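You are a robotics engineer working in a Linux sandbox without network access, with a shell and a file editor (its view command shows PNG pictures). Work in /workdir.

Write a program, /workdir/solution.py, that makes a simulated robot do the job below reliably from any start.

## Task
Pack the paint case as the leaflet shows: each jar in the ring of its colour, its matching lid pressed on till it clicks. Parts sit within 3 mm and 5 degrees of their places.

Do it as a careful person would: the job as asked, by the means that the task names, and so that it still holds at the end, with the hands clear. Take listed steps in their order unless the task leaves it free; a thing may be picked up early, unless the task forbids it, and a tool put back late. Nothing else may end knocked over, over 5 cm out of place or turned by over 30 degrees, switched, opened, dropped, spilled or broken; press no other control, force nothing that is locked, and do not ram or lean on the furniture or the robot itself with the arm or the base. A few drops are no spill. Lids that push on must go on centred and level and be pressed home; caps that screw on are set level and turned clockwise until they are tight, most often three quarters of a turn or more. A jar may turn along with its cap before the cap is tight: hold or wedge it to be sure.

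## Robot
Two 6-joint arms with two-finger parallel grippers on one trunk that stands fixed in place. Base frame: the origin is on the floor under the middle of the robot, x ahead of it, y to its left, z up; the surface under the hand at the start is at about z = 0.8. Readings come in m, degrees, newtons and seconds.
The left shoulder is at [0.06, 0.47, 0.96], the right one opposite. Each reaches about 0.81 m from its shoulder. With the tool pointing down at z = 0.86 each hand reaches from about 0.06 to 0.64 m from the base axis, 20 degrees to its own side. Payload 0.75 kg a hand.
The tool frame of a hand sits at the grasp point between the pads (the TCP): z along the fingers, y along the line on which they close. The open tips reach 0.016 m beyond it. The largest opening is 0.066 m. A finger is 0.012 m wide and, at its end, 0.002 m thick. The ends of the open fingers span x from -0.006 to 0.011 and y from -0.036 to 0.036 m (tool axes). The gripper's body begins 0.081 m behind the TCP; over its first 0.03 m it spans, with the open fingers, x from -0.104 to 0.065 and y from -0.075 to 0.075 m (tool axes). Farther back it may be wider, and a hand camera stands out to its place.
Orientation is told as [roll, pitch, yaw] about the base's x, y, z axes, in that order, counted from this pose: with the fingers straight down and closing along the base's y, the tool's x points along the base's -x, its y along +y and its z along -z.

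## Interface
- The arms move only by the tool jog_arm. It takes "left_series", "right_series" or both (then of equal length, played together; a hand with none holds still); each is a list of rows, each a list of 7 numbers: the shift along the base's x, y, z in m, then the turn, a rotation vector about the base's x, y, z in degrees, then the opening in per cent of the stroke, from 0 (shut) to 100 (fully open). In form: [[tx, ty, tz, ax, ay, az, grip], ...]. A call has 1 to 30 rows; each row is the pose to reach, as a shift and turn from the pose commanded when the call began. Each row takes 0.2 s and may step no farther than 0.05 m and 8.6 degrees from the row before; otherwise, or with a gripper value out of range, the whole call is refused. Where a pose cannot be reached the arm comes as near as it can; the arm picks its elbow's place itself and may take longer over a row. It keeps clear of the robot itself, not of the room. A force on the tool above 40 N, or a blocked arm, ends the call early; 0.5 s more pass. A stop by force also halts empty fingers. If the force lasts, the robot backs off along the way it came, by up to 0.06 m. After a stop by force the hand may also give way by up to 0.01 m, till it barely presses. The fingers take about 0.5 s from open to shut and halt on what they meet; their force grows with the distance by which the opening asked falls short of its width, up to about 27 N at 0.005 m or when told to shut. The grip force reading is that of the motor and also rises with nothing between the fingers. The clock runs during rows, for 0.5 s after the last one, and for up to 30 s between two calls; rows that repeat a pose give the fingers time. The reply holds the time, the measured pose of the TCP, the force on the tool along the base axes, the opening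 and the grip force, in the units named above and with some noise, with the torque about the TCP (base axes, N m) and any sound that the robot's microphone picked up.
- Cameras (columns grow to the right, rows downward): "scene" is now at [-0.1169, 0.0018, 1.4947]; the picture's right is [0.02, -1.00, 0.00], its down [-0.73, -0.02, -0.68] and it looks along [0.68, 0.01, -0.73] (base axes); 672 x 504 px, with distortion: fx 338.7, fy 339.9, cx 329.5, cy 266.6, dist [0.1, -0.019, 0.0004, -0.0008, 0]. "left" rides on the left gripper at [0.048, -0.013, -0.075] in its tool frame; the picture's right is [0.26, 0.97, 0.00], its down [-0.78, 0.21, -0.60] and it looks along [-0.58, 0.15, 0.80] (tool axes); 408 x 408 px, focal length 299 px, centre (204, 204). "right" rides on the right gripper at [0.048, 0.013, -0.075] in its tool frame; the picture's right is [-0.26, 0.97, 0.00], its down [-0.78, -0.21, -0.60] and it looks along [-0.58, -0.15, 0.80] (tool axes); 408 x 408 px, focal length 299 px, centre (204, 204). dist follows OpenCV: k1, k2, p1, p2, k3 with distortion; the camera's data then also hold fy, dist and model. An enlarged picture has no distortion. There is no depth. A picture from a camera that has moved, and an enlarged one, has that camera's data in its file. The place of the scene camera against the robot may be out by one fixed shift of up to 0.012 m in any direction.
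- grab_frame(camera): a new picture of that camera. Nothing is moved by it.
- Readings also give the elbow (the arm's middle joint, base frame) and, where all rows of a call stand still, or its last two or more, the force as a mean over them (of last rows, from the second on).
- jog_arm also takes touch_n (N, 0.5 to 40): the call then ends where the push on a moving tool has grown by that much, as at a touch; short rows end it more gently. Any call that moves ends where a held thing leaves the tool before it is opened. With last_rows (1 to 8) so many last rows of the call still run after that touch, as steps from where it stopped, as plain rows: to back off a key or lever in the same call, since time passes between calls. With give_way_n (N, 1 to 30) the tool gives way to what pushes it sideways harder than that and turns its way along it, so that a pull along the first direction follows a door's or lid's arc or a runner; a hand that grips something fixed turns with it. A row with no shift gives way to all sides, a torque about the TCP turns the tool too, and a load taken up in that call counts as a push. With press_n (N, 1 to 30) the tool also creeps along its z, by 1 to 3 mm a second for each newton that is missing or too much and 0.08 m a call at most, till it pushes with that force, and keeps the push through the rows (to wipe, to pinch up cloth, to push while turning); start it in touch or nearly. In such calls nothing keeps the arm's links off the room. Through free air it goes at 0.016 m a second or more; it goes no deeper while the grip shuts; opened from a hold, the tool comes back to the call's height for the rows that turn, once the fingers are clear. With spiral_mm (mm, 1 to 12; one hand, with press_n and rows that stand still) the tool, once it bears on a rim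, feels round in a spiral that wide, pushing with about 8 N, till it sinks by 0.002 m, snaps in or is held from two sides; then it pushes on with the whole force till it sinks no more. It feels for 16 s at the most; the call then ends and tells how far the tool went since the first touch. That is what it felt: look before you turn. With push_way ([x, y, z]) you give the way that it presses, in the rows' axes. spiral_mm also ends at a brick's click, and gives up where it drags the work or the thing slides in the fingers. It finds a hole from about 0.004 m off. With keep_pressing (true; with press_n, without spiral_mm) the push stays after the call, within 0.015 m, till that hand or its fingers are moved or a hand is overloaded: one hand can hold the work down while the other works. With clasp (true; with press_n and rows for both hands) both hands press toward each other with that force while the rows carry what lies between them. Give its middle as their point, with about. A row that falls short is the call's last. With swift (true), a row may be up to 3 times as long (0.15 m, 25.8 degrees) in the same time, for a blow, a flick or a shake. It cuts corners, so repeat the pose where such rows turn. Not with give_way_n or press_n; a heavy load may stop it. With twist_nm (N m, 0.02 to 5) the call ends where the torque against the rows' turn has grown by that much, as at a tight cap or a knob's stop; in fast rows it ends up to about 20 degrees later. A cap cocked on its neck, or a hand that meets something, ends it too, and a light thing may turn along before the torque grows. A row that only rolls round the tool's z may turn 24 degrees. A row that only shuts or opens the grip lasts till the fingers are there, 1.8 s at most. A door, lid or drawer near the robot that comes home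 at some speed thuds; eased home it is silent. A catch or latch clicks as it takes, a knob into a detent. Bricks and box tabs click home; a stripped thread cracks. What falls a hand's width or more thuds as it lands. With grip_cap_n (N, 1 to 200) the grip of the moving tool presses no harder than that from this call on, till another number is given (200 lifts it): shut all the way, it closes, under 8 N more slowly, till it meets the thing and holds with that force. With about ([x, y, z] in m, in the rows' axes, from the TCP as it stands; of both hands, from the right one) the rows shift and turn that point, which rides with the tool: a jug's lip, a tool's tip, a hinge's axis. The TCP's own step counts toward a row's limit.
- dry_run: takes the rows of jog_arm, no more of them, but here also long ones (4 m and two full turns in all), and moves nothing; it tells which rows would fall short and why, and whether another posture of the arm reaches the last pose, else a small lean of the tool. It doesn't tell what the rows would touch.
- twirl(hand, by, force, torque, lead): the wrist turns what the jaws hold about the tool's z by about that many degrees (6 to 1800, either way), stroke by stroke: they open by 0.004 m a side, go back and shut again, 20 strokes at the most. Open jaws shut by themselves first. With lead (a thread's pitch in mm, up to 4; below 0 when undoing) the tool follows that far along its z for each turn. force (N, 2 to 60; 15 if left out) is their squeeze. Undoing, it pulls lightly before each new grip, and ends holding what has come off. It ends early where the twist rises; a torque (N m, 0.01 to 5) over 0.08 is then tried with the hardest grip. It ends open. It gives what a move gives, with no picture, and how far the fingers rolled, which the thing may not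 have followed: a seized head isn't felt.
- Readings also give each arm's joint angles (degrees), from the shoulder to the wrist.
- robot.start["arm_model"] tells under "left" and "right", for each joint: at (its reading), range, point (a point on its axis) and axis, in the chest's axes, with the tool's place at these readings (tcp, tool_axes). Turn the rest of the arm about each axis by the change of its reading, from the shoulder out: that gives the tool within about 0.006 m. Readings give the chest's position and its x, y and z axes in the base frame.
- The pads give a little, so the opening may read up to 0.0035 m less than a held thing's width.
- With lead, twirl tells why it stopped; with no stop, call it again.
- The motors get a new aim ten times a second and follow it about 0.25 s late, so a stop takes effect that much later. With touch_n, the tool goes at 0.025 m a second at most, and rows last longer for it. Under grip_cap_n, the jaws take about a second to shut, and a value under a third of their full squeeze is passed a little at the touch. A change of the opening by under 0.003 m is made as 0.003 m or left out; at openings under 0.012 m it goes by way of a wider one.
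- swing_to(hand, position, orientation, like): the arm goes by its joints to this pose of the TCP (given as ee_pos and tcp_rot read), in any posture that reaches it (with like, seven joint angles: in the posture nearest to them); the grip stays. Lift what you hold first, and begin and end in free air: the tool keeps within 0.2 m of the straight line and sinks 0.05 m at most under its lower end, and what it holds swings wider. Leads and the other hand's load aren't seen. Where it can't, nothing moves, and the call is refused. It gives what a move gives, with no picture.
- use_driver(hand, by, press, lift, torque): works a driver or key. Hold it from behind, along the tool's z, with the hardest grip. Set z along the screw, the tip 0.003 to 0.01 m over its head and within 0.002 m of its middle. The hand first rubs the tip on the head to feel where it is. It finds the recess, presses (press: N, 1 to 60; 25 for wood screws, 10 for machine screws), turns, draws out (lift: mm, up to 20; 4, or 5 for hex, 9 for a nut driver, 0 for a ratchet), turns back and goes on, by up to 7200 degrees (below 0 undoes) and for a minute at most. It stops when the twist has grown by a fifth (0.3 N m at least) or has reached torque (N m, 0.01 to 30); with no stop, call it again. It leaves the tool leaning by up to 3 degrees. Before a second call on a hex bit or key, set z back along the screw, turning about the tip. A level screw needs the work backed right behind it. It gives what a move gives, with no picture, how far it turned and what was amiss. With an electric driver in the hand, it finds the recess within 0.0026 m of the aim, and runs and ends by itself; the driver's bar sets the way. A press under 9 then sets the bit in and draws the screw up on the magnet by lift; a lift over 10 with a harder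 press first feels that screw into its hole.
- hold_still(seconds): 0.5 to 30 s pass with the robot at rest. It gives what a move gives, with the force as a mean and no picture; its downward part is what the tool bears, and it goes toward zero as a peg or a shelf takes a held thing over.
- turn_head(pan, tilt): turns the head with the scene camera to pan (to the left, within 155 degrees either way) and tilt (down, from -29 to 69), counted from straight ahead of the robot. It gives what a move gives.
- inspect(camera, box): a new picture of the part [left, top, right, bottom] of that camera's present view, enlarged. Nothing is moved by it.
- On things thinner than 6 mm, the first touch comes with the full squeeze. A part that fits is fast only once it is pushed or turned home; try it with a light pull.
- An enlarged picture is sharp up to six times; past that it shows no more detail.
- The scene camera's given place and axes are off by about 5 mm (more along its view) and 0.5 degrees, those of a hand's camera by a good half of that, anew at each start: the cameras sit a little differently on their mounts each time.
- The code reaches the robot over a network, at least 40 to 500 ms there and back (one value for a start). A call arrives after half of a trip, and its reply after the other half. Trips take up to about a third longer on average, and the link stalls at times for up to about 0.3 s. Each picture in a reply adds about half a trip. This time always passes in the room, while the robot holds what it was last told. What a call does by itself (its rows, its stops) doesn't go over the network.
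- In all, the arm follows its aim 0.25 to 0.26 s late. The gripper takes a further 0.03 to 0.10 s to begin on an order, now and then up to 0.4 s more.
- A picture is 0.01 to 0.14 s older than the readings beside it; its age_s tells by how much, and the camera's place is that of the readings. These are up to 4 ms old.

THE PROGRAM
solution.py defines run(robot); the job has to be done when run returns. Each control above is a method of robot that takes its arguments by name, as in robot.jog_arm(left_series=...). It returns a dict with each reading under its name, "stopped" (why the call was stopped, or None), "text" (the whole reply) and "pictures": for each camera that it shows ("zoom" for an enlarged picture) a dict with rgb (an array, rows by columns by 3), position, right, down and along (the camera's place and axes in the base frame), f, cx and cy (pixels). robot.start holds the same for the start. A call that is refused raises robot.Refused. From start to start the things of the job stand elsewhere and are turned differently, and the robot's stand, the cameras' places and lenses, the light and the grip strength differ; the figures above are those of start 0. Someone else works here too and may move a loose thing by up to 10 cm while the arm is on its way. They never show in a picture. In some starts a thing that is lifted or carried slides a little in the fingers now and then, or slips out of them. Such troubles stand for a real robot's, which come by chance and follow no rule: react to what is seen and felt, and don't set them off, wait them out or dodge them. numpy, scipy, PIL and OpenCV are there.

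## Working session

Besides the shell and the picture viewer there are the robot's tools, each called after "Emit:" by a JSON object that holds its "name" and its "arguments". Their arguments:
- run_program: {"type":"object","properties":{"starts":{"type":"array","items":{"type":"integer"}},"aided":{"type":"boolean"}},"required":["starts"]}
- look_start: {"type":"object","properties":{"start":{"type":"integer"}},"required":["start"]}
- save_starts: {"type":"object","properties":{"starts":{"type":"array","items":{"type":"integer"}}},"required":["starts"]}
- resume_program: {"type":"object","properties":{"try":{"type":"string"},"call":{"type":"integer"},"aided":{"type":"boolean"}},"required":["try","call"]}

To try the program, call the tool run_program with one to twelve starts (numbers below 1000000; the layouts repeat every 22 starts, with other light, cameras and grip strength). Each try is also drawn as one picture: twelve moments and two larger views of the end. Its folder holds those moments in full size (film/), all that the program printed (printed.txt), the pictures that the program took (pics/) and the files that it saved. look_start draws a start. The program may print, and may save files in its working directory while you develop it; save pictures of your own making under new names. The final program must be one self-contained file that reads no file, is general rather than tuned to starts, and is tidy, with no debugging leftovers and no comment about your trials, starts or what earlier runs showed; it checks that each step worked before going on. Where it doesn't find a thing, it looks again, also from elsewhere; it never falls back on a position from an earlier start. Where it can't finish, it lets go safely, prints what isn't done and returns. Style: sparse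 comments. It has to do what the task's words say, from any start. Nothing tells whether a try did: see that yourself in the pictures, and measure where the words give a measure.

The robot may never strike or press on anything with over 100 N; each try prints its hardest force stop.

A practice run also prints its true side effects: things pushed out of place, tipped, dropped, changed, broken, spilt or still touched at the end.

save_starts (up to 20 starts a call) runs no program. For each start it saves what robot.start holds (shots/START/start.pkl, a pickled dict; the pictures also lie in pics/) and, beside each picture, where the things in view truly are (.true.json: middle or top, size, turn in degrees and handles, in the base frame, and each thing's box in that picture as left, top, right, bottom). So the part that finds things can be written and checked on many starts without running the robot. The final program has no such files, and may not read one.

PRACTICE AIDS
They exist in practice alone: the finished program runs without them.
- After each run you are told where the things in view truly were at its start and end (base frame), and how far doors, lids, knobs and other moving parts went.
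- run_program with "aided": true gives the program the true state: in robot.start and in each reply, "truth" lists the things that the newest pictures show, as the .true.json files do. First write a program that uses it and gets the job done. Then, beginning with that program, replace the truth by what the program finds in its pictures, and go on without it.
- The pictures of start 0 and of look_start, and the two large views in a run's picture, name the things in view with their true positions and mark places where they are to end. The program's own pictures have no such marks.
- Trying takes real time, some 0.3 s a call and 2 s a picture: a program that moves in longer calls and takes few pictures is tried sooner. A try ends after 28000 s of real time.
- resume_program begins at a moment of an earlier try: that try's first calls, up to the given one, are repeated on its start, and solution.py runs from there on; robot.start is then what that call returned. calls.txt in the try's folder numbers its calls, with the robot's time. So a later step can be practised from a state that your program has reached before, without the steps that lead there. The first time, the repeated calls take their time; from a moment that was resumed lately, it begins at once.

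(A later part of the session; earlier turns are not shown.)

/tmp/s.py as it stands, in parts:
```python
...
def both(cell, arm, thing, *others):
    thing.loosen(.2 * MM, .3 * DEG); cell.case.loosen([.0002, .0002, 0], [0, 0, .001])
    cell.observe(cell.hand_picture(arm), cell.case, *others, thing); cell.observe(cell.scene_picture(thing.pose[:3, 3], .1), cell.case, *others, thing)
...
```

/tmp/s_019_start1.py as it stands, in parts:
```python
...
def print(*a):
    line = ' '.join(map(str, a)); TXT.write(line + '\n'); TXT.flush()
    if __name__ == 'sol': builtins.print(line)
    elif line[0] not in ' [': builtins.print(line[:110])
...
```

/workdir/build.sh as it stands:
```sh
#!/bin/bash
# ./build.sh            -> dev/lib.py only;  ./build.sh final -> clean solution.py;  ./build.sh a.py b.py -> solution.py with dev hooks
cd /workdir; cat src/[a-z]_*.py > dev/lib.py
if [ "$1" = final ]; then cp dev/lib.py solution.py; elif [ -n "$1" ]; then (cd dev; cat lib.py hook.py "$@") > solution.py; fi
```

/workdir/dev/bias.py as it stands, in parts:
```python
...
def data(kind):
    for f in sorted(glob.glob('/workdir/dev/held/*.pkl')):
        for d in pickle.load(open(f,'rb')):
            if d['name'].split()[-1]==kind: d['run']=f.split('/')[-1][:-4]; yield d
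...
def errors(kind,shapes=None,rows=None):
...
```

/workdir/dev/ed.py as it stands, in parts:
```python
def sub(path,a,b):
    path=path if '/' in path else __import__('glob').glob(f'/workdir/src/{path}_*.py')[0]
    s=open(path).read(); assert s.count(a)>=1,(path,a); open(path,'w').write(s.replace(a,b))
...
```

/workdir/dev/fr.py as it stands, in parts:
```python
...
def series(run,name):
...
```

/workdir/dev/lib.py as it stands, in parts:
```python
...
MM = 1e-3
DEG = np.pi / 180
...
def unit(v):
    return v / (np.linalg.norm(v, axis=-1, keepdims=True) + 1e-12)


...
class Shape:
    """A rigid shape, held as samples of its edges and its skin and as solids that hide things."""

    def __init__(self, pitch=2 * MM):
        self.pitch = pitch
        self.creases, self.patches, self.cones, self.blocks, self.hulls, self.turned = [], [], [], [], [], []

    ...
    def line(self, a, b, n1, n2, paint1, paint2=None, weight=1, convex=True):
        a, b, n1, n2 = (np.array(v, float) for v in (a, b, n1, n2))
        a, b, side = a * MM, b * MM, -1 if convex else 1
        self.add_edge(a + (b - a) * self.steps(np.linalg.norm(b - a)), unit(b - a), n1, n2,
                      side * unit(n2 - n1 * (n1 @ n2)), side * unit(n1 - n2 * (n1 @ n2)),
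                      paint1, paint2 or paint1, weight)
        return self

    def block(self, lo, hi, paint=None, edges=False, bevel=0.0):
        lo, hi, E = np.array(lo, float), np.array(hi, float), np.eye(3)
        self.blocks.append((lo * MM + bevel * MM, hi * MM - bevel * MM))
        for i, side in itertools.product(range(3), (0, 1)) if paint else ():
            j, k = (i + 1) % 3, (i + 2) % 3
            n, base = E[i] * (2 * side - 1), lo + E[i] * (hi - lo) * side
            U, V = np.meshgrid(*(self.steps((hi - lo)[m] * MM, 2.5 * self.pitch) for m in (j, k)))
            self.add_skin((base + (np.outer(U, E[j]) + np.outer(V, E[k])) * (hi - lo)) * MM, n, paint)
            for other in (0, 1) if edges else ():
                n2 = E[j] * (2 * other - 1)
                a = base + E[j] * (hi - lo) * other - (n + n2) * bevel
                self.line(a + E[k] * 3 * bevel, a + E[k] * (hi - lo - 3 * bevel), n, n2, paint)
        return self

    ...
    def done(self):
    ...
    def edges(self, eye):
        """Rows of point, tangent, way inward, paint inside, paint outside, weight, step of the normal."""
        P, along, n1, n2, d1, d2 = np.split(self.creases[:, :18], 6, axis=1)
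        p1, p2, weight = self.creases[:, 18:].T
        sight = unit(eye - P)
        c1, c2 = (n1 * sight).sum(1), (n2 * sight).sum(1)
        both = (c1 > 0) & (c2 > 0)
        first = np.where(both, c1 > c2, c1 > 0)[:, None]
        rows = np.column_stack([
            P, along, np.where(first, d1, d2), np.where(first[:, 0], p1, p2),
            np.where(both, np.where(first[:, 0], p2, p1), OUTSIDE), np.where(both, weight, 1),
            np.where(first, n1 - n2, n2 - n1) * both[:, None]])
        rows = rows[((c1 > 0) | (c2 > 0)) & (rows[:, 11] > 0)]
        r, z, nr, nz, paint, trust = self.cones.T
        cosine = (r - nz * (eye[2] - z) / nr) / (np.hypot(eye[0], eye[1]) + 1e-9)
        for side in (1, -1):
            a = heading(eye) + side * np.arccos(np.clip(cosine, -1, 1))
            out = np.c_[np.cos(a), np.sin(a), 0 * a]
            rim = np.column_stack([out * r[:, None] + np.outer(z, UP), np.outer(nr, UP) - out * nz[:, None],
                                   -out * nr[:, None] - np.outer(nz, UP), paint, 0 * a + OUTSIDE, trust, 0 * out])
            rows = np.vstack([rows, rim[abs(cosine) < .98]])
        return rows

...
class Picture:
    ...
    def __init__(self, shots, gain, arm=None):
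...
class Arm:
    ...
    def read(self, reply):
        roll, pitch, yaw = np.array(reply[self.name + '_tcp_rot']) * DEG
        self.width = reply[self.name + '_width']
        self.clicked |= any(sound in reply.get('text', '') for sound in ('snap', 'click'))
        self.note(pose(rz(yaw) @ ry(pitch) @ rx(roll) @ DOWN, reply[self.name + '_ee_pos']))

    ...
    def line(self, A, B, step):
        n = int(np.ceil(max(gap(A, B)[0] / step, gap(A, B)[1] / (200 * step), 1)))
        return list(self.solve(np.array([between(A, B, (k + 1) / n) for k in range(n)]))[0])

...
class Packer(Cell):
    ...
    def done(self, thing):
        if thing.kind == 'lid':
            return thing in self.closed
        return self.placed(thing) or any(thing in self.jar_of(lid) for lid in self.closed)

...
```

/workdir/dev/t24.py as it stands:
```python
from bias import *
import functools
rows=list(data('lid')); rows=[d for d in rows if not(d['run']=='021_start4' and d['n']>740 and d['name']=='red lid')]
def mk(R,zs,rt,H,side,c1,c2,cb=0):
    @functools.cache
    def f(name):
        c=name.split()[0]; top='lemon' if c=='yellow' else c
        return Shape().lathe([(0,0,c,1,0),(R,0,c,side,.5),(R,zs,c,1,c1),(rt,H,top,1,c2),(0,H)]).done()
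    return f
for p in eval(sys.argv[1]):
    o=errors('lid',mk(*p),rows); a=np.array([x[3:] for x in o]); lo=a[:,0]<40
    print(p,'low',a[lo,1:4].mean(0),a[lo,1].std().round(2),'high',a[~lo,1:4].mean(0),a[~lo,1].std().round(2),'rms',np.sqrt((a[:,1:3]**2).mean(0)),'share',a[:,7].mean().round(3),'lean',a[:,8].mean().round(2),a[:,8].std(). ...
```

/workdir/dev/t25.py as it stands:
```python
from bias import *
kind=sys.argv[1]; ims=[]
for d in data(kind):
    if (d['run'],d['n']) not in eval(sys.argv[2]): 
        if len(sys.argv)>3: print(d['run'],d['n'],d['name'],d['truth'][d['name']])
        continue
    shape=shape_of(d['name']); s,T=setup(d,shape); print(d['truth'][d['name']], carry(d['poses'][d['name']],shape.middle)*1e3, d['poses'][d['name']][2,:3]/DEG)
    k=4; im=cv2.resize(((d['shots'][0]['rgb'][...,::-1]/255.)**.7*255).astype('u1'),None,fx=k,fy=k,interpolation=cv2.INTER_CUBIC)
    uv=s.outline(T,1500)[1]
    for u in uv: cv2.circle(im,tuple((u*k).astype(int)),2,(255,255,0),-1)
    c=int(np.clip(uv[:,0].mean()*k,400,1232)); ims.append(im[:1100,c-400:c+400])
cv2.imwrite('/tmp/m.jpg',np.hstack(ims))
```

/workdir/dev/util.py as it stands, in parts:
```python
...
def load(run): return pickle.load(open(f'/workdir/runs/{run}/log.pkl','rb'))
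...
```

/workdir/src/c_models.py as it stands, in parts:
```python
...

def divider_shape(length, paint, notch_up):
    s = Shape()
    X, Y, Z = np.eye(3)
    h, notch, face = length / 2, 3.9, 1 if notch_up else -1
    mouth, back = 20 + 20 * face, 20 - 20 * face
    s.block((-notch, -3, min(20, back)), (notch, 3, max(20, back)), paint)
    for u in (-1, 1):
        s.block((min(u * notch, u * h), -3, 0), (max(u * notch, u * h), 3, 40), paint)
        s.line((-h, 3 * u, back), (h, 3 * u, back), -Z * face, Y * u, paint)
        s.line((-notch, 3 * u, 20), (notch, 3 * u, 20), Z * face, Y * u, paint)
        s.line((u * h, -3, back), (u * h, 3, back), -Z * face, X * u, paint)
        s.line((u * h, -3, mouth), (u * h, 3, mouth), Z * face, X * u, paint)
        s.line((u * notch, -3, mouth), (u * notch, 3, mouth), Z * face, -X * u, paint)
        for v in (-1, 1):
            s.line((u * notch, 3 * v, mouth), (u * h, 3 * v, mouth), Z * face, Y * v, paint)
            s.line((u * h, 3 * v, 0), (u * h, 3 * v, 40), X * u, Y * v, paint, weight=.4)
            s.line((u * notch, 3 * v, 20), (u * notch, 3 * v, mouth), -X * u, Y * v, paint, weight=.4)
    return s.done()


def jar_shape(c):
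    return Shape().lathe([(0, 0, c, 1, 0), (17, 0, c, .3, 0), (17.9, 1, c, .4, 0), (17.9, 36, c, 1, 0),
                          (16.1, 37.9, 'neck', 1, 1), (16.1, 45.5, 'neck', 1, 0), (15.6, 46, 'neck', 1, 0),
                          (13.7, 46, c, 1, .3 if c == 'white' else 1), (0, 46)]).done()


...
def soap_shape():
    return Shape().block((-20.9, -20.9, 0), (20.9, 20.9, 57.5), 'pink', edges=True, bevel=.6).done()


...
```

View /tmp/m.jpg

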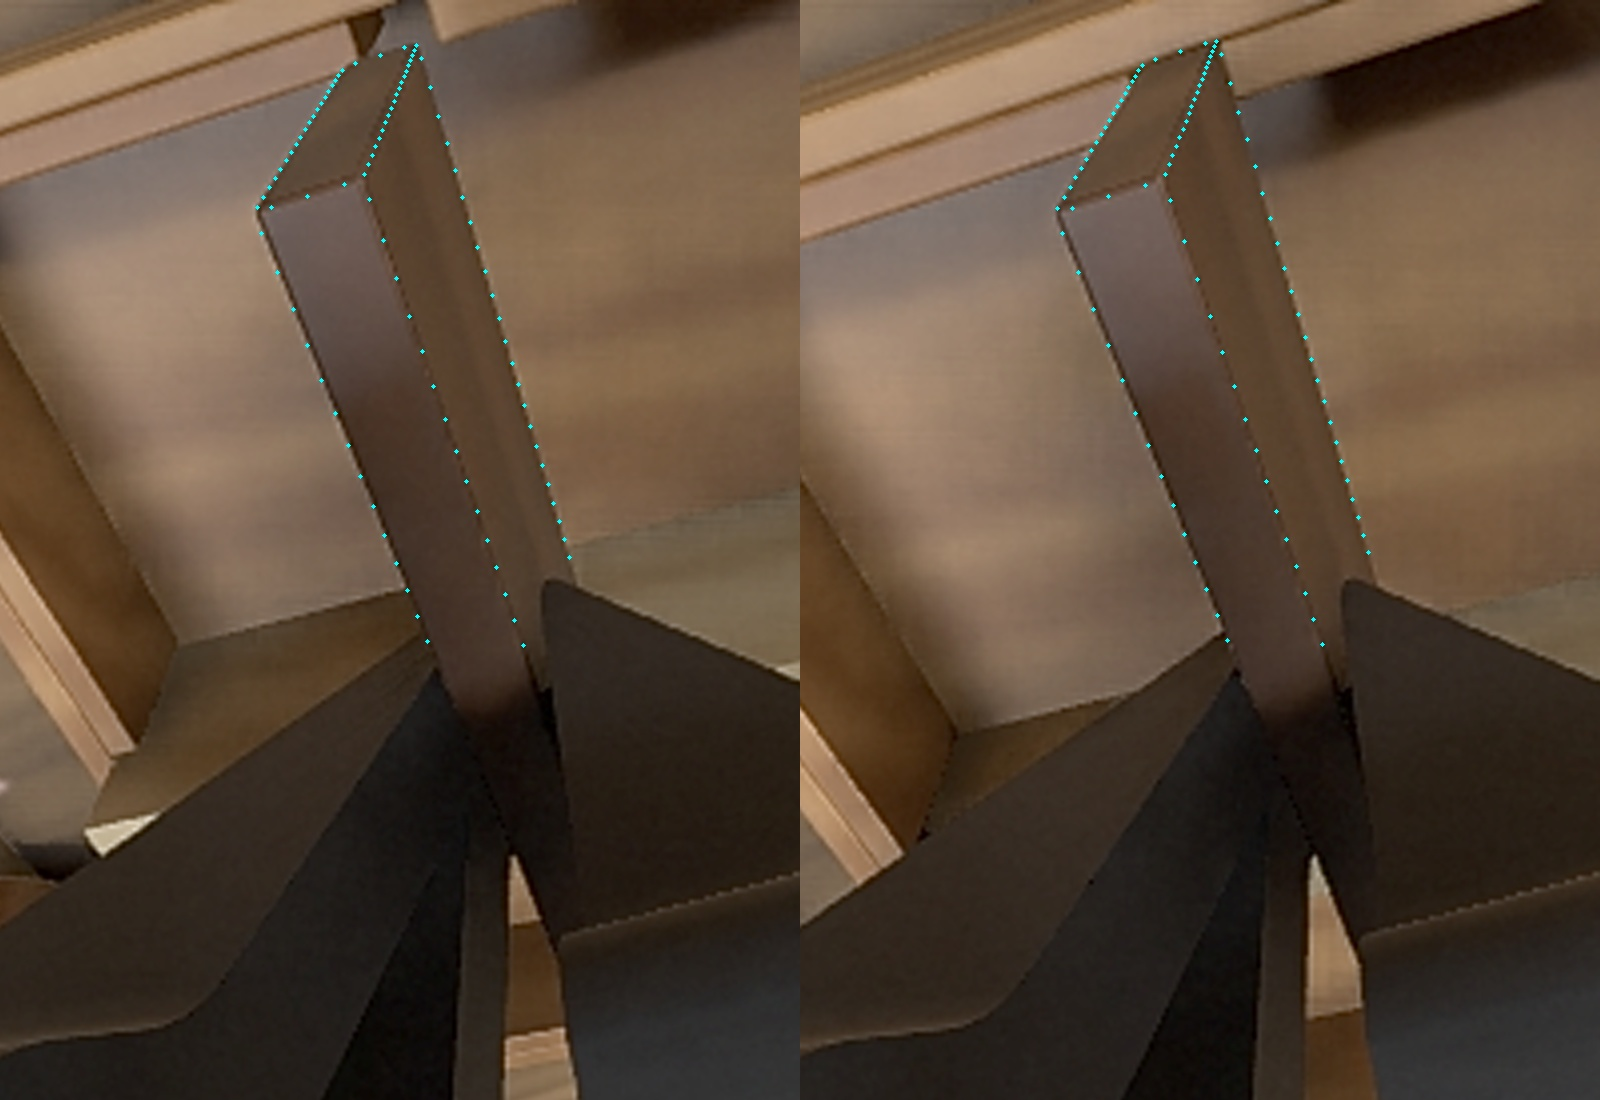

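```bash
cd /workdir/dev && python3 t25.py soap "[]" 1 2>/dev/null | grep -E "^(019_start7|021_start2)" | cut -c1-200; python3 - <<'E'
import pickle
for r in ('019_start7','021_start2'):
    print([(d['n']) for d in pickle.load(open(f'/workdir/dev/held/{r}.pkl','rb')) if d['name']=='soap'])
E
python3 t25.py soap "[('021_start4',282),('021_start2',267)]"; cat /tmp/t24.txt
```

```text
019_start7 221 soap {'name': 'pink brush soap', 'centre': [0.392, -0.074, 0.884], 'size': [0.042, 0.042, 0.058], 'yaw': -173.0, 'tilt': 1, 'foot_top_z': [0.854, 0.913], 'call': 221}
019_start7 224 soap {'name': 'pink brush soap', 'centre': [0.391, -0.073, 0.88], 'size': [0.042, 0.042, 0.058], 'yaw': -173.0, 'tilt': 1, 'foot_top_z': [0.851, 0.909], 'call': 224}
021_start2 264 soap {'name': 'pink brush soap', 'centre': [0.3, -0.169, 0.883], 'size': [0.042, 0.042, 0.058], 'yaw': 79.0, 'tilt': 2, 'foot_top_z': [0.853, 0.913], 'call': 264}
021_start2 267 soap {'name': 'pink brush soap', 'centre': [0.299, -0.167, 0.883], 'size': [0.042, 0.042, 0.058], 'yaw': 79.0, 'tilt': 1, 'foot_top_z': [0.853, 0.912], 'call': 267}
[221, 224]
[264, 267]
{'name': 'pink brush soap', 'centre': [0.299, -0.167, 0.883], 'size': [0.042, 0.042, 0.058], 'yaw': 79.0, 'tilt': 1, 'foot_top_z': [0.853, 0.912], 'call': 267} [ 300.62 -176.39  883.44] [ 0.11 -0.05 57.3 ]
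{'name': 'pink brush soap', 'centre': [0.481, -0.204, 0.882], 'size': [0.042, 0.042, 0.058], 'yaw': -90.0, 'tilt': 3, 'foot_top_z': [0.852, 0.912], 'call': 282} [ 487.62 -210.18  881.99] [ 1.79  2.21 57.23]
(18.8, 12, 18, 13, 0.4, 0.4, 0.6) low [ 1.4  -0.07 -0.32] 0.6 high [-0.08 -0.18  0.31] 0.6 rms [0.88 0.51] share 0.67 lean 0.71 1.4
(18.8, 12, 18, 13, 0.4, 0, 0.6) low [ 1.24 -0.06 -0.26] 0.55 high [-0.08 -0.18  0.32] 0.63 rms [0.84 0.52] share 0.697 lean 0.79 1.46
(18.8, 12, 18, 13, 0.4, 0.2, 0.4) low [ 1.46 -0.09 -0.35] 0.58 high [-0.05 -0.17  0.29] 0.58 rms [0.89 0.51] share 0.695 lean 0.77 1.39
(18.8, 12.1, 18.1, 13, 0.4, 0, 1) low [ 1.31 -0.09 -0.31] 0.48 high [-0.04 -0.19  0.21] 0.71 rms [0.9  0.51] share 0.68 lean 0.85 1.55
(18.8, 12.2, 18, 13.2, 0.4, 0.2, 0.7) low [ 1.94 -0.12 -0.58] 0.77 high [-0.   -0.18  0.16] 0.62 rms [1.11 0.51] share 0.673 lean 0.7 1.43
(18.8, 11.8, 18, 12.8, 0.4, 0.2, 0.7) low [ 0.75 -0.06 -0.02] 0.53 high [-0.15 -0.18  0.49] 0.58 rms [0.68 0.52] share 0.68 lean 0.9 1.4
(18.75, 12, 17.9, 13, 0.6, 0.2, 0.7) low [ 1.27 -0.12 -0.23] 0.68 high [-0.23 -0.18  0.54] 0.58 rms [0.86 0.5 ] share 0.672 lean 0.63 1.38
```

View /tmp/m.jpg

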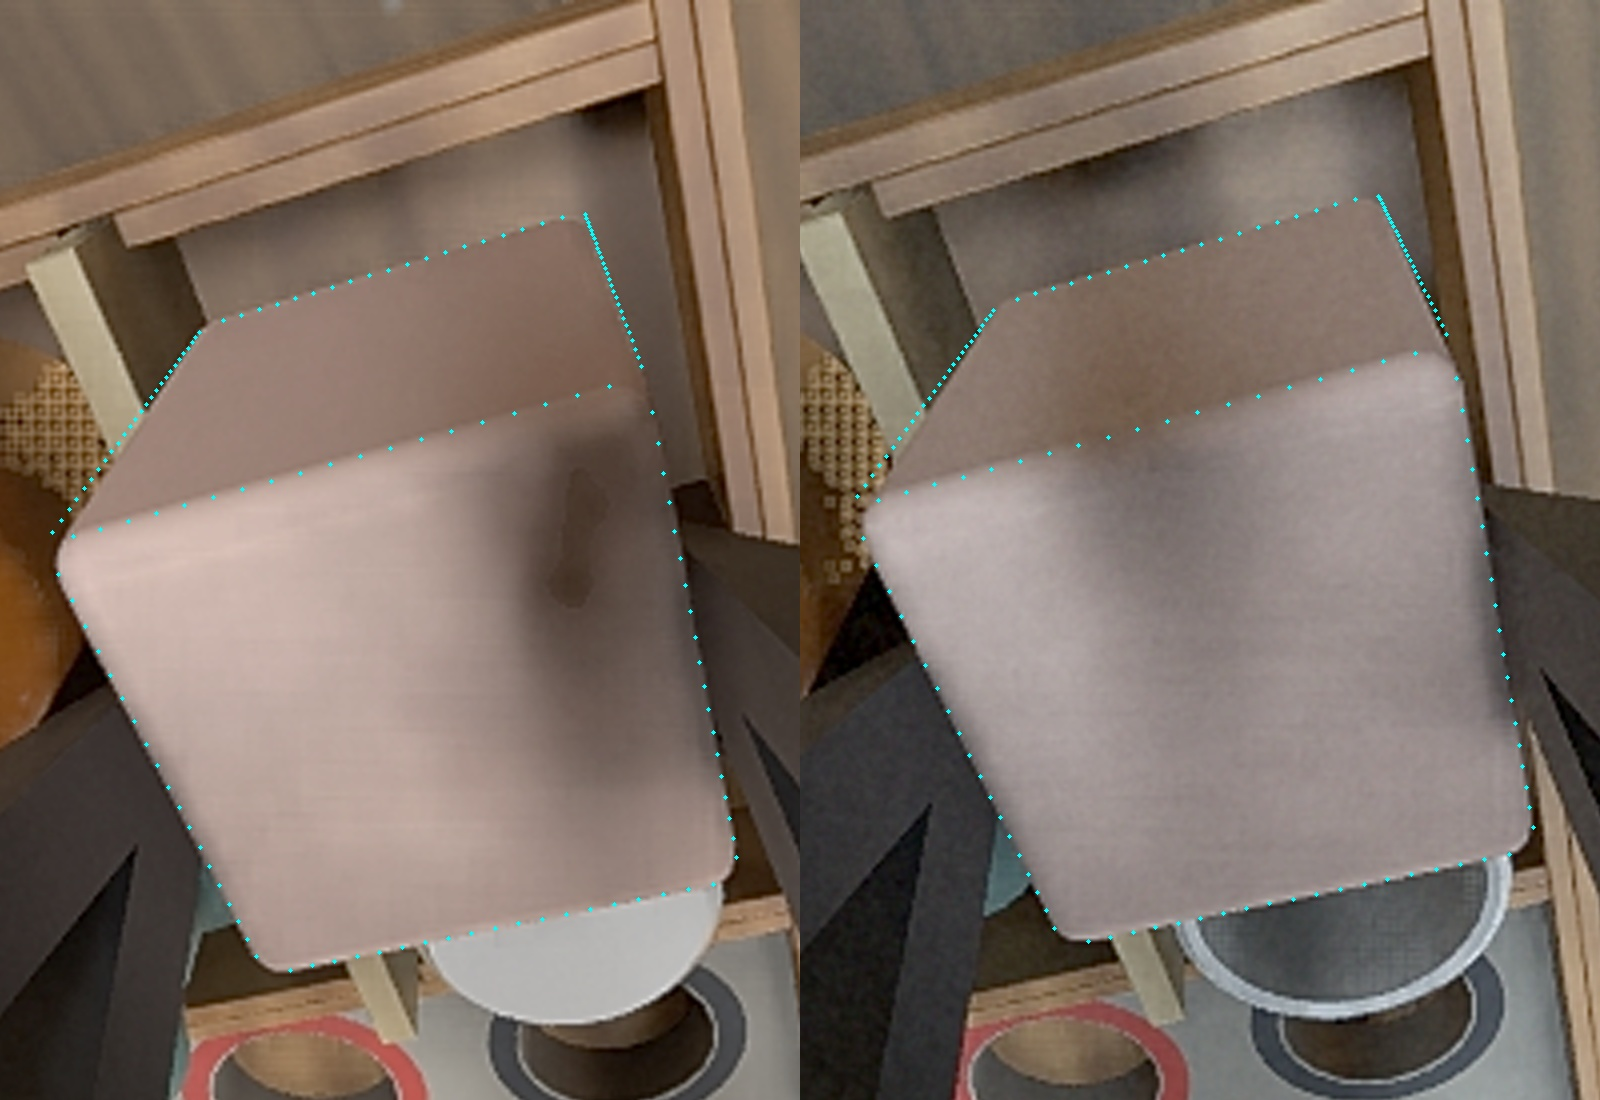

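```bash
cd /workdir/dev && cat ed.py && python3 - <<'E'
from ed import *
sub('b','''    def __init__(self, pitch=2 * MM):
        self.pitch = pitch
''','''    def __init__(self, pitch=2 * MM, rounding=0.0):
        self.pitch, self.rounding = pitch, rounding
''')
sub('b','def block(self, lo, hi, paint=None, edges=False, bevel=0.0):','def block(self, lo, hi, paint=None, edges=False):')
sub('b','''        self.blocks.append((lo * MM + bevel * MM, hi * MM - bevel * MM))
''','''        inset = self.rounding / MM
        self.blocks.append(((lo + .4 * inset) * MM, (hi - .4 * inset) * MM))
''')
sub('b','''                a = base + E[j] * (hi - lo) * other - (n + n2) * bevel
                self.line(a + E[k] * 3 * bevel, a + E[k] * (hi - lo - 3 * bevel), n, n2, paint)
''','''                a = base + E[j] * (hi - lo) * other - (n + n2) * inset
                self.line(a + E[k] * inset, a + E[k] * (hi - lo - inset), n, n2, paint, weight=.3 if inset else 1)
''')
sub('b','''        first = np.where(both, c1 > c2, c1 > 0)[:, None]
''','''        first = np.where(both, c1 > c2, c1 > 0)[:, None]
        if self.rounding:
            P = P + self.rounding * unit(np.where(both[:, None], n1 + n2, n1 * abs(c2[:, None]) + n2 * abs(c1[:, None])))
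''')
sub('c',"Shape().block((-20.9, -20.9, 0), (20.9, 20.9, 57.5), 'pink', edges=True, bevel=.6).done()","Shape(rounding=2.5 * MM).block((-21, -21, 0), (21, 21, 58), 'pink', edges=True).done()")
E
cd .. && ./build.sh && cd dev && cat > t26.py <<'E'
from bias import *
import functools,inspect
rows=[d for d in data('soap') if 'case' in d['truth']]
def rep(p,o):
    a=np.array([x[3:] for x in o]); runs=[x[0] for x in o]; m=np.array([a[[r==q for r in runs]].mean(0) for q in sorted(set(runs))])
    print(p,'mean',m[:,1:4].mean(0),'sd',m[:,1:4].std(0),'share',m[:,7].mean().round(2),'lean',m[:,8].mean().round(2),flush=True)
for w,h,r in eval(sys.argv[1]):
    s=Shape(rounding=r*MM).block((-w,-w,0),(w,w,h),'pink',edges=True).done(); rep((w,h,r),errors('soap',lambda n:s,rows))
src=open('../src/c_models.py').read(); src=src[src.index('def divider_shape'):src.index('def jar_shape')]
for name in ('pale','dark'):
  rows=[d for d in data('divider') if d['name'].startswith(name)]; import itertools
  rows=[x for k,g in itertools.groupby(rows,lambda d:d['run']) for x in list(g)[:4]]
  for t in eval(sys.argv[2]):
    import re
    exec(re.sub(r'(?<![\d.])3(?![\d.])',str(t),src)); s=divider_shape(*((141,'walnut',False) if name=='dark' else (125,'birch',True))); rep((name,t),errors('divider',lambda n:s,rows))
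E
(timeout 500 python3 t24.py "[(18.85,11.7,18,12.6,.4,.1,.7),(18.85,11.7,18.1,12.7,.4,0,.6),(18.9,11.6,18,12.6,.4,.2,.7),(18.85,11.5,18,12.5,.4,.2,.7)]" > /tmp/t24.txt 2>&1 &) ; timeout 550 python3 t26.py "[(21,58,1.5),(21,58,2),(21,58,2.5),(21,58,3),(21,58,4)]" "[3,2.9,2.8]"; cat /tmp/t24.txt
```

```text
def sub(path,a,b):
    path=path if '/' in path else __import__('glob').glob(f'/workdir/src/{path}_*.py')[0]
    s=open(path).read(); assert s.count(a)>=1,(path,a); open(path,'w').write(s.replace(a,b))
def cut(path,a,b,new=''):
    "replace from a up to (not including) b"
    path=path if '/' in path else __import__('glob').glob(f'/workdir/src/{path}_*.py')[0]
    s=open(path).read(); i=s.index(a); j=s.index(b,i+1) if b else len(s); open(path,'w').write(s[:i]+new+s[j:])
(21, 58, 1.5) mean [ 0.38  0.57 -2.02] sd [0.22 1.06 0.35] share 0.88 lean 0.85
(21, 58, 2) mean [ 0.15  0.53 -1.43] sd [0.22 1.04 0.34] share 0.89 lean 0.79
(21, 58, 2.5) mean [-0.08  0.5  -0.86] sd [0.22 1.03 0.33] share 0.89 lean 0.72
(21, 58, 3) mean [-0.31  0.48 -0.28] sd [0.22 1.02 0.33] share 0.89 lean 0.64
(21, 58, 4) mean [-0.79  0.43  0.89] sd [0.22 0.99 0.31] share 0.89 lean 0.46
('pale', 3) mean [ 0.3  -0.31 -2.38] sd [0.71 0.52 0.97] share 0.85 lean 0.49
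(18.85, 11.7, 18, 12.6, 0.4, 0.1, 0.7) low [ 0.41 -0.09  0.18] 0.53 high [-0.13 -0.19  0.46] 0.6 rms [0.63 0.52] share 0.681 lean 0.83 1.45
(18.85, 11.7, 18.1, 12.7, 0.4, 0, 0.6) low [ 0.64 -0.1   0.04] 0.54 high [-0.08 -0.19  0.35] 0.67 rms [0.71 0.51] share 0.697 lean 0.85 1.74
(18.9, 11.6, 18, 12.6, 0.4, 0.2, 0.7) low [ 0.5  -0.08  0.15] 0.53 high [-0.04 -0.19  0.37] 0.58 rms [0.62 0.52] share 0.676 lean 0.78 1.38
(18.85, 11.5, 18, 12.5, 0.4, 0.2, 0.7) low [ 0.25 -0.1   0.29] 0.54 high [-0.19 -0.19  0.6 ] 0.6 rms [0.62 0.52] share 0.678 lean 0.84 1.45Traceback (most recent call last):
  File "/workdir/dev/t26.py", line 15, in <module>
    exec(re.sub(r'(?<![\d.])3(?![\d.])',str(t),src)); s=divider_shape(*((141,'walnut',False) if name=='dark' else (125,'birch',True))); rep((name,t),errors('divider',lambda n:s,rows))
                                                        ~~~~~~~~~~~~~^^^^^^^^^^^^^^^^^^^^^^^^^^^^^^^^^^^^^^^^^^^^^^^^^^^^^^^^^^^^^^^^^
  File "<string>", line 3, in divider_shape
    m = zeros((N, M), dtype=dtype, order=order, device=device)
TypeError: 'float' object cannot be interpreted as an integer
```

```bash
cd /workdir/dev && sed -i "s/str(t),src))/str(t),src).replace(f'eye({t})','eye(3)'))/" t26.py && timeout 550 python3 t26.py "[]" "[3,2.92,2.84,2.76]"
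```

```text
('pale', 3) mean [ 0.3  -0.31 -2.38] sd [0.71 0.52 0.97] share 0.85 lean 0.49
('pale', 2.92) mean [ 0.11 -0.17 -1.18] sd [0.63 0.52 0.89] share 0.85 lean 0.5
('pale', 2.84) mean [-0.09 -0.04 -0.01] sd [0.56 0.52 0.99] share 0.84 lean 0.52
('pale', 2.76) mean [-0.27  0.09  1.22] sd [0.53 0.56 1.02] share 0.83 lean 0.52
('dark', 3) mean [ 0.75 -0.49 -3.94] sd [0.74 0.47 1.32] share 0.9 lean 0.27
('dark', 2.92) mean [ 0.56 -0.24 -2.55] sd [0.74 0.49 1.25] share 0.89 lean 0.27
('dark', 2.84) mean [ 0.39  0.01 -1.19] sd [0.77 0.49 1.17] share 0.88 lean 0.23
('dark', 2.76) mean [0.21 0.25 0.16] sd [0.8  0.49 1.13] share 0.85 lean 0.19
```

```bash
cd /workdir/dev && cat > t27.py <<'E'
from fr import *
import sys
S=series(sys.argv[1],sys.argv[2]); lo,hi=int(sys.argv[3]),int(sys.argv[4]); p=None
for s in S:
    n,qs,q,M,st,w=s
    if lo<=n<=hi: print(n,f'{len(qs)-1:2d} z{M[2,3]*1e3:6.1f}','e',' '.join(f'{v:5.2f}' for v in (qs[-1]-q)/DEG),'| dq',' '.join(f'{v:5.2f}' for v in (q-p[2])/DEG),'| last',' '.join(f'{v:5.2f}' for v in (qs[-1]-qs[max(len(qs)-3,0)])/DEG))
    p=s
E
python3 t27.py 021_start4 left 704 765; python3 t27.py 021_start4 right 160 197
```

```text
704  7 z 880.1 e  0.19 -0.04  0.10  0.40  0.37 -0.03 | dq -0.24  0.58 -0.64  0.76  0.00 -0.45 | last -0.00  0.22  0.33  0.05 -0.56 -0.06
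707  7 z 876.5 e  0.07 -0.11  0.09  0.66  0.30 -0.31 | dq  0.45  0.01  0.52 -0.69 -0.28  0.73 | last -0.00  0.23  0.32  0.04 -0.55 -0.05
708  3 z 874.1 e -0.06 -0.08  0.51  0.98  0.01 -0.58 | dq  0.02  0.31  0.00  0.02 -0.61 -0.08 | last -0.08  0.23  0.28  0.22 -0.60 -0.24
709  3 z 882.8 e  0.14 -1.61 -0.28  0.85  0.47 -0.73 | dq  0.13 -0.14 -1.30 -0.76  1.22  0.65 | last  0.09 -0.28 -0.62 -0.25  0.80  0.23
710  7 z 874.2 e -0.03 -0.53  0.11  0.44  0.55 -0.23 | dq -0.19  0.08  1.26  1.25 -0.78 -0.95 | last -0.00  0.23  0.33  0.05 -0.56 -0.06
711  7 z 878.6 e -0.09 -0.78  0.83  0.93 -0.04 -0.33 | dq -0.05 -0.08 -0.69 -0.69  0.74  0.17 | last -0.00  0.22  0.34  0.05 -0.56 -0.06
712  3 z 873.9 e -0.12 -0.47  0.49  1.15  0.47 -0.71 | dq -0.04 -0.19  1.59  0.34 -1.99  0.17 | last -0.04  0.08  0.83  0.38 -0.99 -0.14
713  3 z 874.4 e  0.15 -2.28  0.27  0.28 -0.20  0.09 | dq -0.04 -0.21 -0.22  0.07  1.55 -0.20 | last  0.14 -0.49 -0.16 -0.19  0.27  0.30
714  7 z 877.7 e -0.02 -0.64  0.35  0.94  0.28 -0.39 | dq -0.03 -0.14 -0.07 -0.02 -0.39  0.07 | last -0.00  0.22  0.34  0.05 -0.56 -0.06
717  7 z 882.0 e -0.23 -0.00 -0.21  1.61  0.63 -1.19 | dq  0.28  0.04 -0.97 -0.77  0.99  0.74 | last -0.00  0.21  0.36  0.05 -0.57 -0.06
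718  2 z 878.6 e -0.25 -0.12 -0.65  1.54  0.67 -1.51 | dq -0.20  0.79 -1.08  0.71  0.73 -0.44 | last -0.21  0.67 -1.52  0.64  0.76 -0.75
719  4 z 874.1 e -0.03  0.02  0.43  0.49  0.24 -0.26 | dq -0.24  0.06  0.89  1.12 -1.19 -1.77 | last -0.01  0.13  0.49  0.03 -0.61 -0.25
720  3 z 875.2 e -0.10 -1.79 -1.03  0.46  1.06 -0.20 | dq -0.16 -0.01 -0.29  0.99  0.58 -1.19 | last -0.15 -0.37 -0.41  0.65  0.62 -0.77
721  7 z 879.8 e -0.02  0.04  0.19  0.35  0.17 -0.14 | dq  0.18 -0.46 -0.03 -1.02  0.52  1.27 | last -0.00  0.22  0.34  0.06 -0.56 -0.07
722  7 z 874.8 e  0.04 -0.25  0.42  0.32 -0.14 -0.05 | dq  0.18  0.54 -0.29 -1.18  0.08  1.29 | last -0.00  0.23  0.33  0.04 -0.56 -0.05
723  2 z 874.0 e  0.23 -0.30  0.99  0.64 -0.41 -0.16 | dq  0.07  0.18  0.09 -0.32 -0.89  0.30 | last  0.26  0.13  0.66  0.01 -1.16  0.19
724  3 z 882.7 e  0.14 -1.84  0.26  0.60 -0.08 -0.33 | dq  0.11 -0.02 -1.54 -0.84  1.32  0.48 | last  0.01 -0.50 -0.79 -0.26  0.80  0.21
725  7 z 874.0 e -0.09 -0.46 -0.07  0.84  0.63 -0.37 | dq  0.05 -0.41  2.30  0.53 -1.46 -0.26 | last -0.00  0.22  0.34  0.04 -0.56 -0.05
728  7 z 877.2 e -0.01 -0.40 -0.09  0.72  0.32 -0.13 | dq -0.22 -0.04 -0.84  0.58  1.51 -0.67 | last -0.00  0.20  0.37  0.04 -0.57 -0.05
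729  3 z 877.6 e  0.23 -0.03  0.22  0.36  0.19  0.05 | dq  0.05  0.01  0.29 -0.06 -1.11  0.07 | last  0.05  0.26  0.39 -0.29 -0.82  0.07
730  3 z 886.7 e -0.05 -1.67 -0.25  0.55  0.33 -0.14 | dq  0.04 -0.06 -1.40 -0.35  0.94  0.03 | last -0.13 -0.34 -0.38 -0.03  0.36 -0.03
731  7 z 879.4 e -0.07 -0.48  0.32  0.48 -0.18 -0.12 | dq  0.07 -0.04  0.91  0.53  0.37  0.12 | last -0.00  0.20  0.37  0.04 -0.58 -0.05
732  7 z 874.5 e -0.05 -0.60 -0.03  0.94  0.37 -0.53 | dq -0.09  0.09  0.87 -0.69 -1.20  0.41 | last -0.00  0.21  0.36  0.04 -0.57 -0.05
733  2 z 874.1 e  0.10 -0.31 -0.11  1.26  0.44 -0.56 | dq  0.02  0.00  0.17  0.18 -0.37 -0.42 | last  0.18  0.29  0.09  0.50 -0.30 -0.45
734  3 z 883.7 e  0.13 -1.98 -0.42  0.85  0.42 -0.57 | dq  0.02 -0.11 -1.54 -0.47  1.43  0.25 | last  0.03 -0.39 -0.59 -0.24  0.58  0.06
735  7 z 883.6 e  0.08 -0.30  0.28  0.66 -0.10 -0.21 | dq -0.12 -0.18  0.22  0.91  0.31 -0.41 | last -0.00  0.20  0.39  0.04 -0.58 -0.05
738  7 z 878.1 e -0.06 -0.05 -0.18  0.66  0.31 -0.37 | dq  0.27  0.06  0.89 -0.16 -0.87  0.42 | last -0.00  0.21  0.35  0.04 -0.57 -0.05
739  3 z 874.2 e -0.08 -0.25 -0.24  0.44  0.06 -0.13 | dq -0.12  0.93 -0.97  0.26 -0.14 -0.44 | last -0.10  0.49 -0.73  0.03 -0.25 -0.14
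740  3 z 886.6 e  0.10 -1.59  0.36  1.03 -0.51 -0.67 | dq  0.01 -0.02 -2.30 -0.46  2.20  0.41 | last  0.13 -0.83 -1.15  0.09  0.85 -0.09
741  7 z 880.2 e -0.01 -0.11  0.18  0.43  0.23 -0.21 | dq -0.11 -0.73  2.52  0.41 -1.47 -0.27 | last -0.00  0.21  0.36  0.04 -0.57 -0.05
742  7 z 874.8 e -0.06 -0.28  0.02  1.15  0.52 -0.68 | dq  0.10  0.15  0.60 -0.96 -0.50  0.62 | last -0.00  0.22  0.35  0.04 -0.56 -0.05
743  2 z 874.3 e -0.10 -0.13  0.45  1.57 -0.21 -1.12 | dq -0.01  0.10 -0.15  0.32  0.16 -0.07 | last -0.05  0.25  0.29  0.75 -0.56 -0.51
744  3 z 885.8 e  0.15 -1.61 -0.17  0.43  0.48  0.03 | dq -0.01 -0.21 -1.62  0.13  1.44 -0.46 | last  0.12 -0.30 -0.68 -0.33  1.08  0.35
745  7 z 879.7 e -0.17 -0.28  0.23  1.00  0.33 -0.56 | dq  0.09  0.09  0.90  0.31 -0.78  0.05 | last -0.00  0.20  0.37  0.04 -0.58 -0.06
748  7 z 880.0 e -0.12 -0.22  0.61  0.68 -0.18 -0.42 | dq -0.15  0.22 -0.64  0.14  0.73 -0.13 | last -0.00  0.21  0.37  0.04 -0.57 -0.05
749  4 z 873.8 e  0.04 -0.05  0.48  0.54  0.44 -0.40 | dq  0.07  0.26  1.02 -0.62 -2.02  0.16 | last  0.06  0.22  0.43 -0.13 -0.69  0.03
750  3 z 879.6 e -0.06 -1.80 -0.11  0.78  0.20 -0.63 | dq  0.14 -0.10 -0.92 -0.63  0.99  0.38 | last  0.02 -0.37 -0.56 -0.25  0.20  0.08
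751  7 z 874.0 e -0.02 -0.35 -0.11  0.71  0.82 -0.34 | dq -0.26 -0.10  1.04  0.85 -0.39 -0.42 | last -0.00  0.21  0.36  0.04 -0.57 -0.05
752  7 z 881.1 e -0.12  0.11 -0.27  1.20  0.42 -0.66 | dq  0.20 -0.48 -0.58 -0.49  1.33  0.43 | last -0.00  0.20  0.38  0.04 -0.58 -0.05
753  5 z 874.3 e -0.10  0.11  0.31  0.92 -0.11 -0.42 | dq -0.12  0.77 -0.10  0.85 -0.82 -0.66 | last -0.04  0.32  0.18  0.23 -0.53 -0.17
754  3 z 882.2 e -0.10 -1.44 -0.66  0.87  0.59 -0.40 | dq -0.01 -0.06 -1.31  0.24  1.19 -0.14 | last -0.01 -0.36 -0.76  0.14  0.95 -0.10
755  7 z 876.8 e -0.01 -0.26  0.16  0.47  0.19  0.01 | dq -0.09  0.07  0.71  0.12 -0.37 -0.19 | last -0.00  0.20  0.37  0.04 -0.58 -0.05
758  7 z 875.8 e -0.01 -0.36  0.09  0.88  0.21 -0.51 | dq  0.06  0.11 -0.16 -1.00  0.30  1.07 | last -0.00  0.20  0.38  0.03 -0.58 -0.04
759  2 z 874.1 e  0.05 -0.03 -0.06  1.29  0.19 -0.94 | dq -0.01 -0.08  0.63  0.05 -0.85 -0.14 | last  0.05  0.26  0.48  0.46 -0.87 -0.57
760  3 z 884.5 e -0.02 -1.81 -0.09  1.07  0.24 -0.55 | dq  0.01 -0.09 -1.68 -0.74  1.43  0.24 | last -0.02 -0.42 -0.64 -0.30  0.65  0.32
761  7 z 874.4 e -0.11 -0.30 -0.67  0.96  0.57 -0.66 | dq  0.14  0.09  1.38  0.91 -0.63 -0.34 | last -0.00  0.19  0.40  0.04 -0.59 -0.05
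762  7 z 887.5 e -0.15 -0.34  1.01  1.27 -0.39 -0.91 | dq -0.05  0.18 -2.40 -0.24  1.21  0.10 | last -0.00  0.18  0.42  0.04 -0.60 -0.05
763  5 z 874.5 e -0.09 -1.14  0.67  0.95  0.02 -0.65 | dq -0.10  0.05  2.07  0.63 -1.39 -0.52 | last -0.02 -0.19  0.68  0.13 -0.38 -0.11
764  2 z 874.1 e  0.07 -0.29  0.66  0.52  0.33 -0.35 | dq  0.09  0.00  0.31 -0.37 -0.84  0.07 | last  0.26  0.86  0.30 -0.80 -0.53  0.36
765  3 z 878.1 e  0.03 -1.96 -0.33  0.45  0.18 -0.00 | dq  0.07 -0.15 -0.67 -0.04  1.21 -0.59 | last  0.02 -0.38 -0.48 -0.06  0.38 -0.08
161  7 z 923.9 e  0.15  0.11 -0.91 -0.61  0.32  0.26 | dq -0.13  0.07  2.22  1.01 -2.37  0.25 | last -0.00  0.09  0.60 -0.00 -0.69  0.00
164  7 z 924.0 e  0.05  0.09 -0.61 -0.68  0.26  0.30 | dq  0.04  0.11 -0.14 -0.09 -0.44 -0.44 | last -0.00  0.10  0.59 -0.00 -0.69  0.00
165  4 z 919.2 e  0.18  0.34 -0.44 -0.76  0.07  0.35 | dq -0.23 -0.07  1.03 -0.51 -0.94  0.14 | last -0.05  0.09  0.59 -0.21 -0.56  0.02
166  3 z 928.0 e  0.30 -1.34 -0.93 -1.21  0.17  0.59 | dq -0.25 -0.05 -1.58  0.04  1.54 -0.18 | last -0.09 -0.29 -0.67 -0.28  0.82  0.04
167  7 z 924.6 e  0.19  0.14 -0.49 -0.61  0.23  0.41 | dq  0.35  0.02  0.60  0.27 -0.44  0.11 | last -0.00  0.10  0.59 -0.00 -0.69  0.01
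168  7 z 919.4 e  0.24  0.23 -1.20 -0.83  0.60  0.40 | dq  0.09 -0.01  0.97  0.28 -0.58  0.14 | last -0.00  0.11  0.58 -0.00 -0.68  0.00
169  2 z 918.8 e  0.47  0.48 -1.11 -1.28  0.40  0.55 | dq  0.02  0.07  0.06 -0.25 -0.50 -0.20 | last  0.25  0.32  0.15 -0.71 -0.70 -0.05
170  3 z 932.2 e  0.26 -1.17 -0.80 -0.91 -0.07  0.39 | dq -0.02 -0.04 -2.47 -0.41  2.23 -0.03 | last -0.13 -0.29 -0.70 -0.02  0.89 -0.13
171  7 z 927.6 e  0.07  0.34 -0.63 -0.50  0.16  0.27 | dq  0.18  0.01  0.84  0.12 -0.67  0.29 | last -0.00  0.09  0.60 -0.00 -0.69  0.01
174  7 z 922.6 e  0.18  0.11 -0.27 -0.91  0.02  0.66 | dq -0.28  0.15  0.70  0.73 -0.75 -0.51 | last -0.00  0.11  0.57 -0.00 -0.68  0.00
175  3 z 915.9 e  0.46  0.11 -0.31 -1.14 -0.04  0.73 | dq  0.03  0.01  1.23 -0.69 -1.14  0.45 | last  0.08  0.01  0.79 -0.28 -0.79  0.26
176  6 z 902.6 e  0.23  0.35 -0.59 -0.98  0.19  0.70 | dq -0.03  0.29  2.09 -0.04 -2.57 -0.13 | last -0.02  0.19  0.58  0.04 -0.77 -0.00
177  6 z 888.5 e  0.47  0.29 -0.53 -0.79  0.21  0.66 | dq  0.02  1.03  0.89  0.50 -1.85  0.07 | last  0.02  0.33  0.30  0.11 -0.60  0.00
178  3 z 883.1 e  0.46  0.40 -0.65 -0.96  0.24  0.52 | dq  0.04  0.20  0.68 -0.49 -0.85  0.04 | last  0.02  0.20  0.36 -0.17 -0.55 -0.05
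179  2 z 881.3 e  0.43  0.37 -0.40 -0.96  0.11  0.53 | dq  0.03  0.19  0.03 -0.01 -0.32  0.02 | last  0.00  0.16  0.29 -0.01 -0.45  0.02
180  2 z 881.3 e  0.44  0.60 -0.28 -0.96  0.07  0.55 | dq -0.00 -0.06  0.17 -0.01 -0.41 -0.02 | last  0.00  0.17  0.28 -0.00 -0.45 -0.01
181  4 z 884.9 e  0.38 -1.32 -0.97 -0.92  0.22  0.81 | dq  0.11  0.05 -0.90 -0.06  1.36 -0.08 | last  0.02 -0.28 -0.28 -0.00  0.55  0.02
182  1 z 881.8 e  0.18 -1.54 -0.04 -0.85 -0.20  0.79 | dq -0.08 -0.03  0.66  0.78 -0.48  0.08 | last -0.28 -0.25  1.59  0.86 -0.90  0.06
183  2 z 881.6 e  0.04 -0.13 -0.57 -1.42  0.33  0.55 | dq  0.13 -0.49  1.07 -0.33 -1.37  0.01 | last -0.01  0.93  0.54 -0.90 -0.84 -0.22
184  3 z 885.2 e  0.16 -1.12 -1.63 -0.75  0.64  0.43 | dq -0.21 -0.12 -0.56 -0.49  1.02  0.01 | last -0.06 -0.21 -0.41  0.12  0.62 -0.07
185  1 z 886.3 e  0.17  0.55 -1.71 -0.71  0.58  0.46 | dq -0.01  0.08 -0.35  0.74  0.34 -0.18 | last -0.01  1.76 -0.44  0.78  0.28 -0.15
186  2 z 882.4 e  0.32  0.04 -0.83 -1.25 -0.21  0.57 | dq -0.10  0.91 -0.95 -0.28  0.26 -0.03 | last  0.05  0.40 -0.08 -0.82 -0.53  0.08
187  2 z 881.4 e  0.19  0.15  0.21 -0.81 -0.17  0.46 | dq  0.14  0.02  0.19 -0.44 -0.50  0.13 | last  0.01  0.13  1.23 -0.00 -0.46  0.02
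188  2 z 881.4 e  0.19  0.55 -0.03 -0.81  0.06  0.48 | dq  0.01 -0.24  0.51 -0.00 -0.68 -0.03 | last  0.00  0.17  0.28 -0.00 -0.45 -0.00
189  4 z 883.6 e  0.36 -1.45 -0.77 -0.87  0.07  0.61 | dq  0.04 -0.03 -0.53  0.02  1.36  0.01 | last  0.04 -0.35 -0.32 -0.01  0.49  0.04
190  1 z 881.3 e  0.37 -1.56 -0.19 -0.82  0.07  0.94 | dq  0.00 -0.51  1.44  0.77 -1.05 -0.25 | last  0.01 -0.62  2.02  0.82 -1.05  0.07
191  2 z 881.2 e  0.02 -0.04  0.10 -0.88  0.12  0.37 | dq  0.35  0.05  0.01 -0.86 -0.56  0.83 | last -0.00  1.56  0.29 -0.92 -0.51  0.27
192  3 z 884.8 e  0.29 -1.60 -0.98 -0.96  0.29  0.74 | dq -0.56 -0.10 -0.62  0.30  1.24 -0.62 | last -0.06 -0.54 -0.45  0.14  0.67 -0.07
193  1 z 882.3 e  0.25 -1.63 -0.31 -0.41  0.03  0.36 | dq  0.37 -0.04  0.55 -0.10 -0.43  0.39 | last  0.33 -0.07  1.23  0.46 -0.69  0.01
194  2 z 881.8 e -0.04 -0.01 -0.26 -0.82 -0.19  0.58 | dq -0.16 -0.05  0.25  0.67 -0.40 -0.62 | last -0.44  1.57  0.29  0.26 -0.62 -0.40
195  3 z 889.3 e  0.21 -0.79 -0.90 -0.89  0.03  0.59 | dq -0.32 -0.05 -1.35  0.10  1.20 -0.10 | last -0.05 -0.55 -0.69  0.02  0.70 -0.06
196  3 z 882.2 e  0.43  0.18 -0.53 -0.87  0.00  0.74 | dq  0.14  0.12  1.08 -1.02 -0.86  0.22 | last  0.11  0.20  0.30 -0.34 -0.34  0.16
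197  2 z 881.8 e  0.43  0.31 -1.33 -0.84  0.52  0.85 | dq  0.03  0.36 -0.39  0.97 -0.83 -0.04 | last  0.03  0.50 -1.19  0.99 -0.31  0.06
```

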